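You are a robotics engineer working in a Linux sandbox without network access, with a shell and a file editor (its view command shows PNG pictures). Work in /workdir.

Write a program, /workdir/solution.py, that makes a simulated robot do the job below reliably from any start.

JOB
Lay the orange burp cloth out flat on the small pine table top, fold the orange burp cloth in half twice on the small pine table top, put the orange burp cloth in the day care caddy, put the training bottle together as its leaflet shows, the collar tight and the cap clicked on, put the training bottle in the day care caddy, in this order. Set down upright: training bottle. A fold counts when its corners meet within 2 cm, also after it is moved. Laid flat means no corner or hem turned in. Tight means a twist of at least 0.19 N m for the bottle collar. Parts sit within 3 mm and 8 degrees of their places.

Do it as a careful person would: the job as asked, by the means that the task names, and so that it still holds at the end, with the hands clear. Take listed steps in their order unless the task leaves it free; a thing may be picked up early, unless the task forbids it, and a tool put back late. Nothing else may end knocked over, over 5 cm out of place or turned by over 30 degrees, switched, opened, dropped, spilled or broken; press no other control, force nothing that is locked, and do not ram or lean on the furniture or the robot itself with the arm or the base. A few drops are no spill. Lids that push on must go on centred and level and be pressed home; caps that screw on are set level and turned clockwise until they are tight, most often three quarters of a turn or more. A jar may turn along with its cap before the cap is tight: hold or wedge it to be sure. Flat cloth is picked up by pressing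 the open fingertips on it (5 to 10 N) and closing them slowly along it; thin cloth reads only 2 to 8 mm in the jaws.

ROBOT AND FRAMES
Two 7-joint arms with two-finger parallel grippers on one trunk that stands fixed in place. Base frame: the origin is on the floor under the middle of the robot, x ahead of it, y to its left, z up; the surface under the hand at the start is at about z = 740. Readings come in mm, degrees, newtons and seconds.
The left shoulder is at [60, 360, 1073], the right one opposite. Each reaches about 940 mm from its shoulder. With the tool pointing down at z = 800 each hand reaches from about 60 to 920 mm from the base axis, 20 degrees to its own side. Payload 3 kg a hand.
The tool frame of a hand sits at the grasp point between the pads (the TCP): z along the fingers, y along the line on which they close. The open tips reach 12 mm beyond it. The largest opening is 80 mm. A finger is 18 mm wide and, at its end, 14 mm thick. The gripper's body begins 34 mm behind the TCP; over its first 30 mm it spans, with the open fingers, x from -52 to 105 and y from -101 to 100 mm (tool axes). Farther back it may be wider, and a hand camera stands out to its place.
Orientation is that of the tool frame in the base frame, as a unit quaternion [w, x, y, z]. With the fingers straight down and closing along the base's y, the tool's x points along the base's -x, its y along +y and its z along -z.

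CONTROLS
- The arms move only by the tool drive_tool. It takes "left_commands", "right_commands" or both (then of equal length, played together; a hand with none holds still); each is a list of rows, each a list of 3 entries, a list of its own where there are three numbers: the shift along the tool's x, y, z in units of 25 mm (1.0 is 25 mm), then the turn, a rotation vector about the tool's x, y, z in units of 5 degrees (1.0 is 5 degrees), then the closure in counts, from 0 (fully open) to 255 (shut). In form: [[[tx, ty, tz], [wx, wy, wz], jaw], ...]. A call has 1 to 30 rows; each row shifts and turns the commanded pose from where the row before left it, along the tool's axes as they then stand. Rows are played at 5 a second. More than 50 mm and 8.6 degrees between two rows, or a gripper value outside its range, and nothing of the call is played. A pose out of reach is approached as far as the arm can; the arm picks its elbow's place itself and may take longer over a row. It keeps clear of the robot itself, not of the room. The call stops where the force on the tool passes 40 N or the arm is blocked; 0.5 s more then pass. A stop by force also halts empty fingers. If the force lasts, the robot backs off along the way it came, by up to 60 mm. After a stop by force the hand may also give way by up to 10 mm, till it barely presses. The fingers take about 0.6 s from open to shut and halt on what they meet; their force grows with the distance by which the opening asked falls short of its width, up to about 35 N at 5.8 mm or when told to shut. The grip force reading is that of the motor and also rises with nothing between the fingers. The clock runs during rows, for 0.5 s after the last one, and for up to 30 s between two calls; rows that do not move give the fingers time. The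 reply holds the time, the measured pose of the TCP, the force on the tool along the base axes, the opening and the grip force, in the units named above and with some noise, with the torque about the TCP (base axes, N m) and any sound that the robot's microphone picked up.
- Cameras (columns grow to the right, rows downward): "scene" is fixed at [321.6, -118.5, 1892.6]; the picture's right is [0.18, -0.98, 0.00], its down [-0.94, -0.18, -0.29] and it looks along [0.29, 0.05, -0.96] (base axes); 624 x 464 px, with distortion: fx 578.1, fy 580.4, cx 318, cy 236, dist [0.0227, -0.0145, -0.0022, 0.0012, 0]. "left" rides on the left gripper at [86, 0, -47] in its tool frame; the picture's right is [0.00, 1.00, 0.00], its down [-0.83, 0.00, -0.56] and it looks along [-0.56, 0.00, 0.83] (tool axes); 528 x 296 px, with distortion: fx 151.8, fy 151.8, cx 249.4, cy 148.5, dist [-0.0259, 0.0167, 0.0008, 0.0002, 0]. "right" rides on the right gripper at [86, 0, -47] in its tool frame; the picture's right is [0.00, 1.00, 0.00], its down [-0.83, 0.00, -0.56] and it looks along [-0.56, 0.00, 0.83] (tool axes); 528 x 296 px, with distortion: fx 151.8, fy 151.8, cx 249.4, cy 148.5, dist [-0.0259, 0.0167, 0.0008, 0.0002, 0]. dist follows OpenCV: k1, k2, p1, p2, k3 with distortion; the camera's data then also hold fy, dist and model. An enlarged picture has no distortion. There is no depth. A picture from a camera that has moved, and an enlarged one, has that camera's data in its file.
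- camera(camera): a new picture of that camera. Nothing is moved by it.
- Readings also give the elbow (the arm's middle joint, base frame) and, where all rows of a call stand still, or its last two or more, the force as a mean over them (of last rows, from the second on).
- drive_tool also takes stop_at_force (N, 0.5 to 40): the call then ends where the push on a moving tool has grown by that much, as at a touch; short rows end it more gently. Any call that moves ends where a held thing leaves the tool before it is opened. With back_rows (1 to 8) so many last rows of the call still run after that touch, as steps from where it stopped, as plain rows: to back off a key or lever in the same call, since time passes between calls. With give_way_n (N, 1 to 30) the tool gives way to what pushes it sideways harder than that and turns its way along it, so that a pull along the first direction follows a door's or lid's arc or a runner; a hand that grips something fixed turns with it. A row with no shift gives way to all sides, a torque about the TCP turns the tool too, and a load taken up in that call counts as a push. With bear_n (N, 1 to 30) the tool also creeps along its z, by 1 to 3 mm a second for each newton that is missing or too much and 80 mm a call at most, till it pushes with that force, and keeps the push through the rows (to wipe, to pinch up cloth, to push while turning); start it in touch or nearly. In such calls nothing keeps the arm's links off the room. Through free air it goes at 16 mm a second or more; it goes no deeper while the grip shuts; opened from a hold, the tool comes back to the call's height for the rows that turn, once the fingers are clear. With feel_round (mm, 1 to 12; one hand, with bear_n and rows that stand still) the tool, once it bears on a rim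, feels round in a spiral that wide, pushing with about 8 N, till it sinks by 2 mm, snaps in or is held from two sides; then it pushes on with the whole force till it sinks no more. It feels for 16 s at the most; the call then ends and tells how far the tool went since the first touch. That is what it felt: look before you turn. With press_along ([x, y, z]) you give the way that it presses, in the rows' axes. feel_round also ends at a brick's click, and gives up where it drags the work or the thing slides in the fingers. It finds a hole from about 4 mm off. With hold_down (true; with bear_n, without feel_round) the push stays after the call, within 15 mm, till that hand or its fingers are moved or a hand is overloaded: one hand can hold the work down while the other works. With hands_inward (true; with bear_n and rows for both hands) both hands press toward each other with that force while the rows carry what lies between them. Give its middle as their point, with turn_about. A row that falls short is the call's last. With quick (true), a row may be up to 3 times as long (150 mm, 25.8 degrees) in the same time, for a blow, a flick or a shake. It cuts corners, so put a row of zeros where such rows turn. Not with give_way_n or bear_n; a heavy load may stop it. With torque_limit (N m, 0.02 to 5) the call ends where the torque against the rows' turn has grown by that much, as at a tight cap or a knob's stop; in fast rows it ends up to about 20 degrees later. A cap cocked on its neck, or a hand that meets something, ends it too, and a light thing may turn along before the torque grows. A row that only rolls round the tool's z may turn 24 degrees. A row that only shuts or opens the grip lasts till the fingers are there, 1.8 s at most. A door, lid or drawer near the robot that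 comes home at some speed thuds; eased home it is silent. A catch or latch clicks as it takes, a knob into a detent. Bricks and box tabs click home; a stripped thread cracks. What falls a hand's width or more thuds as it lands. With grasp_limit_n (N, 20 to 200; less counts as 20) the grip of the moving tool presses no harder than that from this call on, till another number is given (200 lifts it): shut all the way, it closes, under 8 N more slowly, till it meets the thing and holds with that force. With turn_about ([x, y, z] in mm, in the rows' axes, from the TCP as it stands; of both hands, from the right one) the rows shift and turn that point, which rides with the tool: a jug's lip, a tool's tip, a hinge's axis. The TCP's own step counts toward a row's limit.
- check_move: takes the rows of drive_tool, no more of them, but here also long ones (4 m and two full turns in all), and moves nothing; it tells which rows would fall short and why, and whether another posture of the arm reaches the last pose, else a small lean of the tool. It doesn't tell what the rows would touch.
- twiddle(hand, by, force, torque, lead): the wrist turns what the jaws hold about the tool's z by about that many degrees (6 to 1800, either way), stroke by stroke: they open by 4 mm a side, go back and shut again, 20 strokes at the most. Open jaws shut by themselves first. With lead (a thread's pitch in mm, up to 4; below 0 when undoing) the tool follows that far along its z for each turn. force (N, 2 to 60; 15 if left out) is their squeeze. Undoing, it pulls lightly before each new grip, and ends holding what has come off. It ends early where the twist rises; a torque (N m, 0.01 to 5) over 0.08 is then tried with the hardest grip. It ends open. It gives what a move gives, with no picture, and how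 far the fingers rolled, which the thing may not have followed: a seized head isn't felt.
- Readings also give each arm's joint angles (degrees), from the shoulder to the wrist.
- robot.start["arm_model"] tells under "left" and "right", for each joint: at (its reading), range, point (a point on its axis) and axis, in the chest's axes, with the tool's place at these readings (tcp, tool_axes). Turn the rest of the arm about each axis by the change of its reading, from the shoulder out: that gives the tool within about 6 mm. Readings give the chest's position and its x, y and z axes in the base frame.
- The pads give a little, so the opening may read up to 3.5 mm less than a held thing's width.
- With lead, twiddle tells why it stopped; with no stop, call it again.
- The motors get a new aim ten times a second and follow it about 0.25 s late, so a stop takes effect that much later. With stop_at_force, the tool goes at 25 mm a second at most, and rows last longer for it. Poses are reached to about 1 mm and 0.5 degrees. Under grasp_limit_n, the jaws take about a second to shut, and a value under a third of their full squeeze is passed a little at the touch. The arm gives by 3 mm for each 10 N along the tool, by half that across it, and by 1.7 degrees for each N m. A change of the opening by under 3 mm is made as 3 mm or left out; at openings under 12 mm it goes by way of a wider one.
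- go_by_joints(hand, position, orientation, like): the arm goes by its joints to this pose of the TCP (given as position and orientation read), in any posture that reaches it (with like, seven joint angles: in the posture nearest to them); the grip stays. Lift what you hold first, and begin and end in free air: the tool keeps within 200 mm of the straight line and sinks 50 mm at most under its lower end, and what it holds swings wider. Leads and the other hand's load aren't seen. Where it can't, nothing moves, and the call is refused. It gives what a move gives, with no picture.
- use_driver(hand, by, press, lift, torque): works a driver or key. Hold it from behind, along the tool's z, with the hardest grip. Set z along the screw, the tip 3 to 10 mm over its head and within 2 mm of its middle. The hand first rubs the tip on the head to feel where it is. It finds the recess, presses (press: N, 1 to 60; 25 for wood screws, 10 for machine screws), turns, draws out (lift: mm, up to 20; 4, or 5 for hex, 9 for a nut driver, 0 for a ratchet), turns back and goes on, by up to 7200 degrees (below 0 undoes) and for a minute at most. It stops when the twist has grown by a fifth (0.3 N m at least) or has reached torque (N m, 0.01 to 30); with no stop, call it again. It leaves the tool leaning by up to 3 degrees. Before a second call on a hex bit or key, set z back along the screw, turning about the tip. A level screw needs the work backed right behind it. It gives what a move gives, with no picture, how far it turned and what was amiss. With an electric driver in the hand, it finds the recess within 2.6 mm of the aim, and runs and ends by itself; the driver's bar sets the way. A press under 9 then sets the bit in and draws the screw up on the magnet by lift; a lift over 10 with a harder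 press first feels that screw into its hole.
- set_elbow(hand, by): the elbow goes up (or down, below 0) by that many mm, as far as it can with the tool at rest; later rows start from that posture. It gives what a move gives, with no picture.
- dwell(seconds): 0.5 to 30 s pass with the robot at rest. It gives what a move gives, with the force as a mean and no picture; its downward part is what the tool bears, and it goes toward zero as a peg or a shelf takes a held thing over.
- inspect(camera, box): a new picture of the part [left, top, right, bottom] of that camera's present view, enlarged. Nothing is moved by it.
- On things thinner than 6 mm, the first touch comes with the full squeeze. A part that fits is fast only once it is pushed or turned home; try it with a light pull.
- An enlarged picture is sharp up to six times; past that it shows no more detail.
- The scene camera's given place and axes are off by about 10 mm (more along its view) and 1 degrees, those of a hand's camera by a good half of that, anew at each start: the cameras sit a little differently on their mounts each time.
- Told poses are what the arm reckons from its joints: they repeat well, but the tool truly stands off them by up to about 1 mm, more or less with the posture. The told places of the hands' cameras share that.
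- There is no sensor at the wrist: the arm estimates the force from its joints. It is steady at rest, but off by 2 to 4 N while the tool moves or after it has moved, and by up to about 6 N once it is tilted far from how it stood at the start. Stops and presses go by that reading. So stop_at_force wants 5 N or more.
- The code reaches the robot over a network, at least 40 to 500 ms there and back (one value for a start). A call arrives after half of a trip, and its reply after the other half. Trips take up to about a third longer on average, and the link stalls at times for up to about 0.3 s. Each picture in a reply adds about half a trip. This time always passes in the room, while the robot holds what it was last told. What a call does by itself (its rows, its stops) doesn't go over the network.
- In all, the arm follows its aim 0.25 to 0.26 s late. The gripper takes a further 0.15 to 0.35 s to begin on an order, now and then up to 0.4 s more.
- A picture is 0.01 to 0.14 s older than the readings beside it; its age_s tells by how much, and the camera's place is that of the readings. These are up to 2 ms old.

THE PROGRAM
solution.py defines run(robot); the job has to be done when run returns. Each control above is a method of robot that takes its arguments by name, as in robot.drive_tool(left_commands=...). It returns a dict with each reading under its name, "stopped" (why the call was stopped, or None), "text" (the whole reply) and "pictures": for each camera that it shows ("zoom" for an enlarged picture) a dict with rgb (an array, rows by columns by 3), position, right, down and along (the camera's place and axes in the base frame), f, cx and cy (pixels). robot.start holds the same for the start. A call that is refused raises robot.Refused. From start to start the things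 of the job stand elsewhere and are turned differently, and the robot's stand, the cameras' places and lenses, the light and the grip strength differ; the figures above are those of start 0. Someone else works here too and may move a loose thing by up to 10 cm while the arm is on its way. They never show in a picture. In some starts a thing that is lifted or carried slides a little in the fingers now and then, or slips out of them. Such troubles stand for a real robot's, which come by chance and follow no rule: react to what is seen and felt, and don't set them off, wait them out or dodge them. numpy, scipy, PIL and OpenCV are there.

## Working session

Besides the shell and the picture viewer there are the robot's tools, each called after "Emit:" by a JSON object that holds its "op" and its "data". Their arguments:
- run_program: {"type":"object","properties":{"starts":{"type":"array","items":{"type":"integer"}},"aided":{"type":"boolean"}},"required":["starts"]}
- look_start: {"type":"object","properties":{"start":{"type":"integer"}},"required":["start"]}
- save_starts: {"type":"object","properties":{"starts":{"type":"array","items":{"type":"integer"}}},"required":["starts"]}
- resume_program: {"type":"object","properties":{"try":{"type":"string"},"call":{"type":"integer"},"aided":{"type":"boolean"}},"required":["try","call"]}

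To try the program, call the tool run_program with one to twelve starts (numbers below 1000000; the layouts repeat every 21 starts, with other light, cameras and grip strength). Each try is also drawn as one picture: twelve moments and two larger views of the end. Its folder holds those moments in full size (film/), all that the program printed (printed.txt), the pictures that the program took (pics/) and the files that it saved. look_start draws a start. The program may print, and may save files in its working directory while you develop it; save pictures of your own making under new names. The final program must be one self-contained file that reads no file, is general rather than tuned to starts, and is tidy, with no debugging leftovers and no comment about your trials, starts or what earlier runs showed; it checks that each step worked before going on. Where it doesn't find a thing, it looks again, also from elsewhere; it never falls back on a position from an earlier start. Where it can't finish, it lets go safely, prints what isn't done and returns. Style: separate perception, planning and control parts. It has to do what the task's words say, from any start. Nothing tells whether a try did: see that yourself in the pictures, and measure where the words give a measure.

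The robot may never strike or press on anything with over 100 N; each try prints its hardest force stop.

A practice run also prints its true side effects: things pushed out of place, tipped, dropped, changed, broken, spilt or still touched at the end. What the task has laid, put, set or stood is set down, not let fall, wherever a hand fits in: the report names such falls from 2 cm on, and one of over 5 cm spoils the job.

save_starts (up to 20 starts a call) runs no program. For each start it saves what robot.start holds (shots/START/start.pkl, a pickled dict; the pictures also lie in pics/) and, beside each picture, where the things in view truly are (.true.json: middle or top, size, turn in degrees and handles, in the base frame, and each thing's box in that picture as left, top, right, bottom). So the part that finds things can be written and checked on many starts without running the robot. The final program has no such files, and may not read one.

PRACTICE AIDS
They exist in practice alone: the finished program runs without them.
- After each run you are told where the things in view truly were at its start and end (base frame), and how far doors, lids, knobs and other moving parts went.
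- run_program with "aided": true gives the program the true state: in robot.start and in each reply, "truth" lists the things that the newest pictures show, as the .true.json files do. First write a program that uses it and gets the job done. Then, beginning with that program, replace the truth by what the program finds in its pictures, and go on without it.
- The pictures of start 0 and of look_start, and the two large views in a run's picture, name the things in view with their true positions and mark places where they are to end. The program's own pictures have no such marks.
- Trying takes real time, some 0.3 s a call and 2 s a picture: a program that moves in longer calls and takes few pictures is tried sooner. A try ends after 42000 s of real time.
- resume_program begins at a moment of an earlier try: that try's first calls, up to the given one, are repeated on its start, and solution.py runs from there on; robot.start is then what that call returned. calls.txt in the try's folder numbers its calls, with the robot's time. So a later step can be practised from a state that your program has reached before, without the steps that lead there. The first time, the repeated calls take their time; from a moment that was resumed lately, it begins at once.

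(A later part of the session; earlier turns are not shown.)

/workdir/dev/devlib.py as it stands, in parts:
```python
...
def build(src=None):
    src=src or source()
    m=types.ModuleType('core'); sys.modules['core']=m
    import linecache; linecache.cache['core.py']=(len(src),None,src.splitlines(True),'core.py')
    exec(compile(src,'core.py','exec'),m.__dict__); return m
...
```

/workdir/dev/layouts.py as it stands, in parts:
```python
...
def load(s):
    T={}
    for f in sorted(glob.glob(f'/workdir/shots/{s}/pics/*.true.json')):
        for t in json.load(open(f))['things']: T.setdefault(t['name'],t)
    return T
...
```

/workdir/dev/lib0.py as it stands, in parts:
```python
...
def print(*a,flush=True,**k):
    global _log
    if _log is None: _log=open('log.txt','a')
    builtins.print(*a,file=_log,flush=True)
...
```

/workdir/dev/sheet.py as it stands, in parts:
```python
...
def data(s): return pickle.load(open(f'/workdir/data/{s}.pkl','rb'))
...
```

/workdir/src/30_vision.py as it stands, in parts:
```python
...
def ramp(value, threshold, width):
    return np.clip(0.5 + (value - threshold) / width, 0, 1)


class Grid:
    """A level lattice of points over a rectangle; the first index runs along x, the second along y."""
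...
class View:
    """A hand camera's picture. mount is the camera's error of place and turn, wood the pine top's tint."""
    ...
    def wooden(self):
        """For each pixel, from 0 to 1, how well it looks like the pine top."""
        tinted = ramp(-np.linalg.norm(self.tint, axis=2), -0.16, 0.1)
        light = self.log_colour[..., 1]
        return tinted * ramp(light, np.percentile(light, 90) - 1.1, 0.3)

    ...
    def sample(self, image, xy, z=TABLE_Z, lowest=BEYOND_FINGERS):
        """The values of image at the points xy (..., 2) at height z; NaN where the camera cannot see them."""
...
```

View /workdir/view/a.jpg

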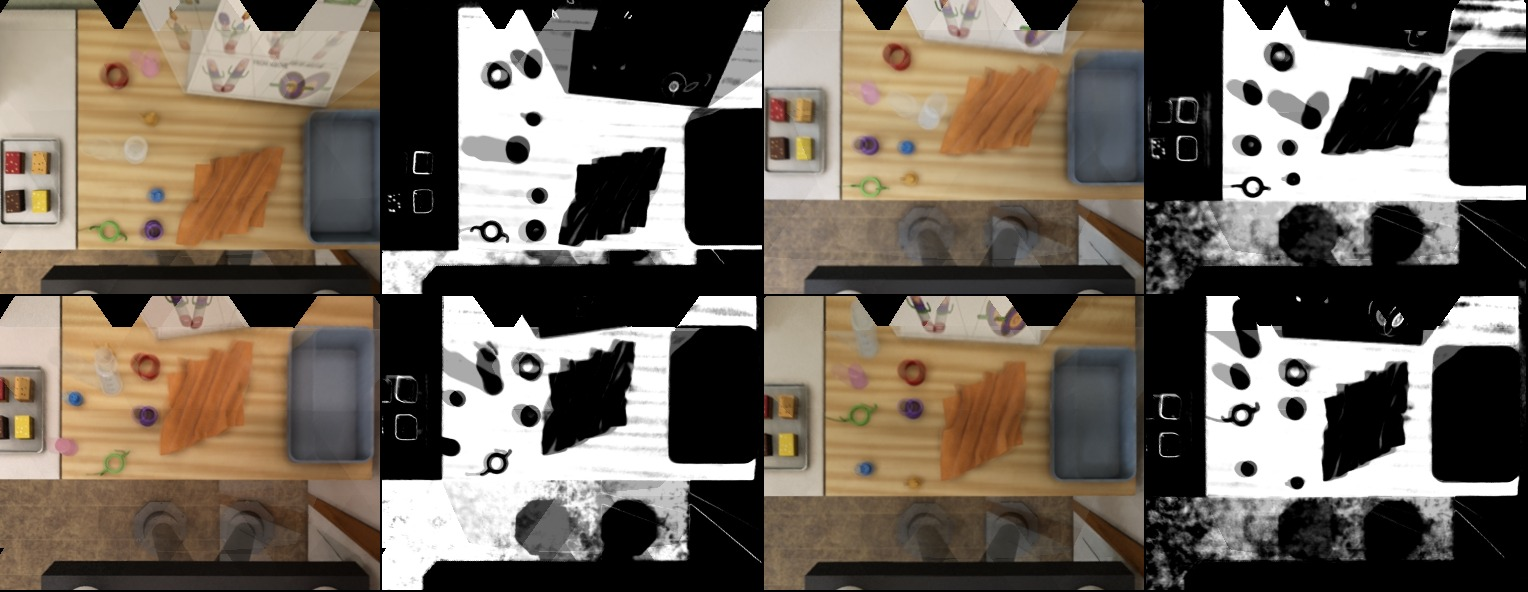

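```bash
cd /workdir; python3 - <<'E'
s=open('src/30_vision.py').read()
s=s.replace('''        return tinted * ramp(light, np.percentile(light, 90) - 1.1, 0.3)''','''        usual = np.percentile(light[tinted >= min(0.5, tinted.max())], 70)
        return tinted * ramp(light, usual - 0.4, 0.5)''')
open('src/30_vision.py','w').write(s)
E
cd dev; python3 t_scene.py; python3 - <<'E'
from devlib import *; from sheet import *
K=build(); globals().update({k:v for k,v in K.__dict__.items() if not k.startswith('__')})
M=pickle.load(open('/workdir/data/mounts.pk','rb'))
for s in (102,107,109,134):
    D=data(s); T=D['truth']['small pine table top']; c=np.array(T['top'][:2]); v=View(D['pics']['clothz'],*M[s,RIGHT]); g=Grid(c+[-370,-150],c+[-340,150],1.5)
    print(np.nanmedian(v.sample(v.rgb[...,0],g.xy),1).round())
print(T)
E
```

```text
102 table [-4.   4.8] caddy (array([ 2.5, -1.9]), np.float64(-0.1)) leaf (array([-0.2,  0.8]), 0) 1/0.52 2/0.65 1/0.72 1/0.50 1/0.56 1/0.50 1/0.61 h 1.0 t [0.1 0.  0.2 2. ]
105 table [-4.6  3.4] caddy (array([-1.1, -2.6]), np.float64(0.5)) leaf (array([219.1,  55.8]), -2) 0/0.58 1/0.65 1/0.60 1/0.51 1/0.40 0/0.56 1/0.58 h 1.0 t [0.1 0.  0.2 2. ]
106 table [-6.6  6.2] caddy (array([-0.1, -2.8]), np.float64(-0.1)) leaf (array([ 2.9, -2.3]), 0) 1/0.57 2/0.60 0/0.64 1/0.33 1/0.47 0/0.38 0/0.55 h 0.0 t [0.1 0.  0.2 1.9]
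107 table [-6.5  4.5] caddy (array([-3.7, -1.5]), np.float64(-0.1)) leaf (array([180.5,  57. ]), 8) 0/0.63 1/0.61 1/0.63 0/0.54 1/0.56 1/0.55 0/0.66 h 0.0 t [0.1 0.  0.2 1.8]
108 table [-5.6  3.1] caddy (array([-2.8, -2.3]), np.float64(-0.1)) leaf (array([227.8,   9.1]), 7) 2/0.46 2/0.59 1/0.59 1/0.35 1/0.48 2/0.46 2/0.55 h -1.0 t [0.1 0.  0.2 1.9]
109 table [-5.9  4.5] caddy (array([-0.8, -2.2]), np.float64(0.2)) leaf (array([205.8,  23.8]), -3) 1/0.72 1/0.61 1/0.58 1/0.53 1/0.49 2/0.60 1/0.63 h 0.0 t [0.1 0.  0.2 1.9]
110 table [-4.2  3.1] caddy (array([ 2.3, -3.6]), np.float64(-0.1)) leaf (array([ 1.3, -3.4]), 0) 1/0.56 0/0.59 1/0.63 1/0.45 1/0.45 1/0.65 1/0.58 h -1.0 t [0.1 0.  0.2 1.9]
114 table [-4.6  5.9] caddy (array([-1.8, -0.8]), np.float64(-0.1)) leaf (array([14.9, 46.9]), 0) 1/0.61 2/0.68 1/0.64 1/0.55 3/0.27 2/0.55 3/0.68 h 0.0 t [0.1 0.  0.2 1.7]
116 table [-6.   4.2] caddy (array([ 1.5, -2.5]), np.float64(0.2)) leaf (array([ 0.1, -4.6]), 0) 14/0.13 1/0.59 2/0.62 1/0.40 1/0.40 1/0.46 1/0.55 h -1.0 t [0.1 0.  0.2 1.6]
118 table [-4.3  4. ] caddy (array([-0.1, -1. ]), np.float64(-0.4)) leaf (array([238.5,  77.8]), -4) 1/0.59 1/0.59 1/0.62 1/0.53 0/0.49 1/0.47 1/0.54 h 0.0 t [0.1 0.  0.2 2. ]
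119 table [-4.4  3.6] caddy (array([-1.6, -1.8]), np.float64(-0.1)) leaf (array([ 3.1, -2.2]), 0) 1/0.63 2/0.57 2/0.63 1/0.40 2/0.47 3/0.60 1/0.63 h 1.0 t [0.1 0.  0.2 1.9]
121 table [-3.9  4.9] caddy (array([-1.1, -2.1]), np.float64(0.2)) leaf (array([ 4.9, -2.3]), 0) 1/0.56 1/0.69 1/0.65 1/0.47 2/0.49 0/0.50 1/0.62 h 0.0 t [0.1 0.  0.2 1.8]
122 table [-5.3  3.6] caddy (array([-1.8, -2.1]), np.float64(-0.1)) leaf (array([ 2.2, -3.6]), -1) 0/0.54 1/0.62 1/0.70 2/0.51 1/0.61 1/0.55 1/0.62 h -1.0 t [0.1 0.  0.2 1.9]
125 table [-5.5  5.1] caddy (array([-2. , -2.6]), np.float64(-0.1)) leaf (array([ 0.3, -3.1]), 0) 1/0.57 1/0.62 1/0.64 1/0.53 1/0.34 1/0.59 1/0.66 h -1.0 t [0.1 0.  0.2 2. ]
134 table [-6.8  4.5] caddy (array([-2.3, -1.5]), np.float64(0.2)) leaf None 2/0.72 1/0.67 2/0.64 2/0.56 2/0.46 2/0.49 2/0.62 h -1.0 t [0.1 0.  0.2 1.8]
[ 80.  80.  77.  75.  72.  72.  88. 128. 166. 177. 176. 175. 174. 174. 174. 172. 171. 170. 169. 167.]
[ 76.  78.  78.  77.  77.  77.  83. 114. 158. 175. 177. 177. 177. 177. 179. 178. 176. 176. 174. 173.]
[ 58.  59.  60.  60.  60.  60.  71. 112. 151. 159. 158. 157. 159. 158. 157. 155. 154. 153. 152. 151.]
[ 76.  74.  74.  75.  76.  74.  76. 127. 177. 183. 182. 182. 182. 182. 181. 179. 178. 177. 174. 174.]
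{'name': 'small pine table top', 'top': [810.0, -132.0, 740.0], 'size': [925.0, 710.0], 'yaw': 90.0}
```

```bash
cd /workdir/dev; grep -n "^def \(at\|slide\|poly\|rx\|score\|foldH1\|fold1\w*\)" f2.py; sed -n '/^def at(/,/^def /p;/^def slide(/,/^def /p;/^def poly(/,/^def /p' f2.py | grep -v "^def run"; grep -n "130,135" f2.py clothx.py queue.json results.txt | cut -c1-260 | head -5
```

```text
57:def foldH1(x,c,bias=0,W=48,side=18,F=11,sg=-1):
158:def score(x,tag,**k):
171:def rx(deg): return Rot.from_euler('x',deg,degrees=True).as_matrix()
190:def slide(b,h,P,y0,way,F=5,W=78,step=9):
224:def poly(pts,step):
305:def at(T,t,w=0): return (np.array(T,float)-12*RR(t)[:,2]+w/2*(ry(-t)@[1,0,0]),RR(t))
def slide(b,h,P,y0,way,F=5,W=78,step=9):
    b.jaw[h]=jaw(W)
    b.go(h,[*P,max(820,b.pose(h)[0][2])],down(y0),30); b.go(h,[*P,790],None,25); b.go(h,[*P,766],None,10)
    b.drive('touch',quiet=True,**{h+'_commands':[[[0,0,1.5/25],[0,0,0],b.jaw[h]]]*20},stop_at_force=5)
    b.multi({h:[(None,None)]*2},bear_n=F,quiet=False)
    for Q,y1 in way:
        p=b.pose(h)[0]; n=int(max(np.linalg.norm(np.array(Q)-p[:2])/step,abs(y1-y0)/4,2))
        b.multi({h:[(p+(np.array([*Q,p[2]])-p)*(i+1)/n,down(y0+(y1-y0)*(i+1)/n)) for i in range(n)]},bear_n=F,quiet=False); y0=y1
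    b.rel(h,[0,0,10],5); b.rel(h,[0,0,90],30)
def ry(deg): return Rot.from_euler('y',deg,degrees=True).as_matrix()
def poly(pts,step):
    out=[]
    for a,b in zip(pts,pts[1:]):
        a=np.array(a,float);b=np.array(b,float);n=int(max(1,np.ceil(np.linalg.norm((b-a)[:3])/step),np.ceil(abs(b[3]-a[3])/7) if len(a)>3 else 1))
        out+=[a+(b-a)*(i+1)/n for i in range(n)]
    return out
def at(T,t,w=0): return (np.array(T,float)-12*RR(t)[:,2]+w/2*(ry(-t)@[1,0,0]),RR(t))
def scoop(b,xe,y,phi,path,W=80):
```

```bash
cd /workdir/dev; grep -n "def RR" f2.py; grep -n "^def score" -A4 f2.py; grep -rn "(-130,135)" -B8 -A6 *.py | cut -c1-330 | head -40; grep -n "drag" *.py | cut -c1-250 | head; tail -40 results.txt | cut -c1-200
```

```text
158:def score(x,tag,**k):
159-    x.snap(**k); t=x.b.truth['orange burp cloth']; C=np.array(t['own_corners']); f=lambda d:'(%d,%d,%d)'%tuple(d)
160-    res('  ',tag,'spread',spread(C),'R-L',f((C[0]+C[1]-C[2]-C[3])/2),'gapR',f(C[1]-C[0]),'gapL',f(C[2]-C[3]),'top',t['top_z'],'w',x.b.last['right_width'],x.b.last['left_width']); return C
161-def run5(robot):
162-    o=dict(dx=70,W=78,F=12,w1=36,up=10,bias=0,dyaw=0,side=0); o.update(e:=pop()); res(e)
f2.py:336:    o=dict(over=26,du=52,phi=25,gap=30,drag=15,zr=758,op=44,fw=40,path=[(-44,724),(-28,716),(-9,711),(-6,735),(-3,744),(3,745)]); o.update(e:=pop()); res(e)
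f2.py:346:    y=-395+(68-o['du']); far=786; L=186-(o['over']+3); x0=far-o['gap']; xf=x0-L-o['drag']
lib0.py:139:def _drag(s,moves,z0=765,up=120,F=5):
lib0.py:151:Bot.drag=_drag;Bot.many=_many
077    2 3 [449.9, -89.9, 844.5] [0.8, 1.2, 14.8] [0.05, 0.2, 0.24] 27.9 -70 [(16.0, 740.0), (166.0, 825.0), (149.0, 818.0)] 
077    2 4 [450.1, -88.9, 844.3] [-1.2, 2.1, 15.4] [-0.13, 0.04, 0.19] 28.1 -116 [(-33.0, 740.0), (116.0, 825.0), (100.0, 818.0)] 
077    2 5 [450.5, -90.6, 844.2] [2.9, -0.2, 13.8] [-0.18, 0.04, 0.08] 28.0 -162 [(-84.0, 740.0), (66.0, 825.0), (49.0, 818.0)] 
077 [-0.12, 0.22, 0.01] [2.6, 0.3, -1.0]
077     bottle [410.0, -103.0, 789.0] {'yaw': 24.0, 'tilt': 0, 'foot_top_z': [740.0, 838.0]} collar [0.0, 0.0, 838.0] {'yaw': 174.0, 'tilt': 0, 'foot_top_z': [826.0, 850.0]} nipple [0.0, 0.0, 859.0] {
078 {}
078 [449.9, -90.1, 849.6] [('bottle', -101.0, 740.0, 0), ('collar', -53.0, 828.0, 0), ('ring', -122.0, 818.0, 0)]
078 boss [450.5 -90.2 858.4] 42.9 28.3
078    0 [451.5, -90.9, 858.0] [-5.0, 6.1, 29.6] [0.21, 0.24, 0.05] 68 [(-102.0, 740.0), (-101.0, 827.0), (-123.0, 818.0)] []
078    1 [451.2, -91.5, 857.1] [-2.2, 4.4, 29.4] [0.19, 0.34, 0.03] 25 [(-102.0, 740.0), (-149.0, 827.0), (-123.0, 818.0)] []
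078    2 [450.8, -91.8, 856.8] [-3.6, 2.7, 29.1] [0.05, 0.35, 0.08] -19 [(-102.0, 740.0), (163.0, 826.0), (-123.0, 818.0)] []
078    3 [451.0, -91.8, 856.4] [-2.0, 3.6, 28.8] [-0.07, 0.28, 0.01] -62 [(-102.0, 740.0), (115.0, 826.0), (-124.0, 818.0)] []
078    4 [451.1, -91.8, 856.2] [-1.2, 2.7, 28.8] [0.22, 0.46, 0.07] -84 [(-103.0, 740.0), (91.0, 826.0), (-124.0, 818.0)] []
078    5 [451.3, -91.6, 856.0] [-0.1, 3.3, 29.2] [0.22, 0.15, 0.03] -106 [(-103.0, 740.0), (67.0, 825.0), (-124.0, 818.0)] []
078    6 [451.4, -91.7, 855.9] [1.1, 2.0, 31.8] [0.19, 0.18, 0.35] -128 [(-104.0, 740.0), (44.0, 825.0), (-125.0, 818.0)] []
078    7 [449.8, -92.8, 856.1] [-1.9, 1.1, 30.5] [0.04, 0.27, 0.27] -150 [(-126.0, 740.0), (19.0, 825.0), (-147.0, 818.0)] []
078    8 [451.3, -92.1, 856.2] [2.6, 0.3, 30.4] [0.2, 0.37, 0.24] -173 [(-150.0, 740.0), (-5.0, 825.0), (-171.0, 818.0)] []
078 [0.16, 0.35, 0.2] [2.8, 0.5, 30.0]
078     bottle [452.0, -94.0, 789.0] {'yaw': -150.0, 'tilt': 0, 'foot_top_z': [740.0, 838.0]} collar [0.0, 0.0, 838.0] {'yaw': -5.0, 'tilt': 0, 'foot_top_z': [826.0, 850.0]} nipple [0.0, -1.0, 859.0] 
078 cap w 46.0 15.7
078   cap 5 [450.4, -90.5, 877.0] [0.9, 0.5, 1.9] []
078   cap 10 [450.5, -91.0, 875.4] [-1.6, 2.6, 8.2] []
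078   cap 15 [450.2, -90.7, 875.1] [-2.4, 3.7, 14.3] []
078     bottle [453.0, -95.0, 789.0] {'yaw': -150.0, 'tilt': 0, 'foot_top_z': [740.0, 838.0]} collar [0.0, 0.0, 838.0] {'yaw': -5.0, 'tilt': 0, 'foot_top_z': [826.0, 850.0]} cap [-2.0, 5.0, 869.0] {'y
078   push 5 [450.3, -90.7, 904.6] [-0.9, 0.7, 6.2] []
078   push 10 [450.5, -90.8, 904.4] [0.1, 1.1, 7.7] []
078   push 15 [450.8, -91.7, 903.8] [-0.6, 0.4, 13.4] []
078   push 22 [451.3, -91.8, 899.1] [0.5, 2.4, 19.2] ['heard: snap']
078   push 30 [451.3, -92.4, 899.1] [0.7, 3.6, 29.5] []
078     bottle [452.0, -93.0, 789.0] {'yaw': -149.0, 'tilt': 0, 'foot_top_z': [740.0, 838.0]} collar [0.0, 0.0, 838.0] {'yaw': -4.0, 'tilt': 0, 'foot_top_z': [826.0, 850.0]} cap [0.0, 0.0, 866.0] {'ya
079 30 0.2 2 T0 0.2 T 0.03 [0.02, 0.03, 0.02] 1.7 turned -1.0 -1.0 ['stopped in row 3 (left hand): the torque grew by the amount asked; the commanded pose is now the measured one']
079 30 0.25 2 T0 0.02 T 0.09 [0.09, 0.08, 0.08] 0.1 turned -1.0 -1.0 ['stopped in row 3 (left hand): the torque grew by the amount asked; the commanded pose is now the measured one']
079 30 0.3 2 T0 0.04 T 0.03 [0.02, 0.02, 0.02] 1.7 turned -2.0 -2.0 ['stopped in row 3 (left hand): the torque grew by the amount asked; the commanded pose is now the measured one']
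079 30 0.35 2 T0 -0.02 T 0.08 [0.07, 0.07, 0.07] 1.0 turned -4.0 -4.0 ['stopped in row 3 (left hand): the torque grew by the amount asked; the commanded pose is now the measured one']
079 30 0.4 2 T0 0.07 T 0.26 [0.03, 0.01, 0.0] 30.5 turned -16.0 -19.0 []
079 30 0.35 8 T0 0.06 T 0.22 [0.02, -0.01, -0.03] 31.0 turned 336.0 -24.0 []
079 20 0.2 2 T0 -0.04 T 0.09 [0.09, 0.09, 0.09] -0.6 turned -5.0 -5.0 ['stopped in row 4 (left hand): the torque grew by the amount asked; the commanded pose is now the measured one']
079 20 0.25 2 T0 0.08 T 0.2 [0.05, 0.03, 0.04] 18.3 turned -20.0 -20.0 []
079 12 0.15 2 T0 0.07 T -0.02 [-0.02, -0.02, -0.02] -1.1 turned -4.0 -3.0 ['stopped in row 4 (left hand): the torque grew by the amount asked; the commanded pose is now the measured one']
079 12 0.2 2 T0 0.01 T 0.15 [0.15, 0.15, 0.14] 12.0 turned -19.0 -19.0 []
```

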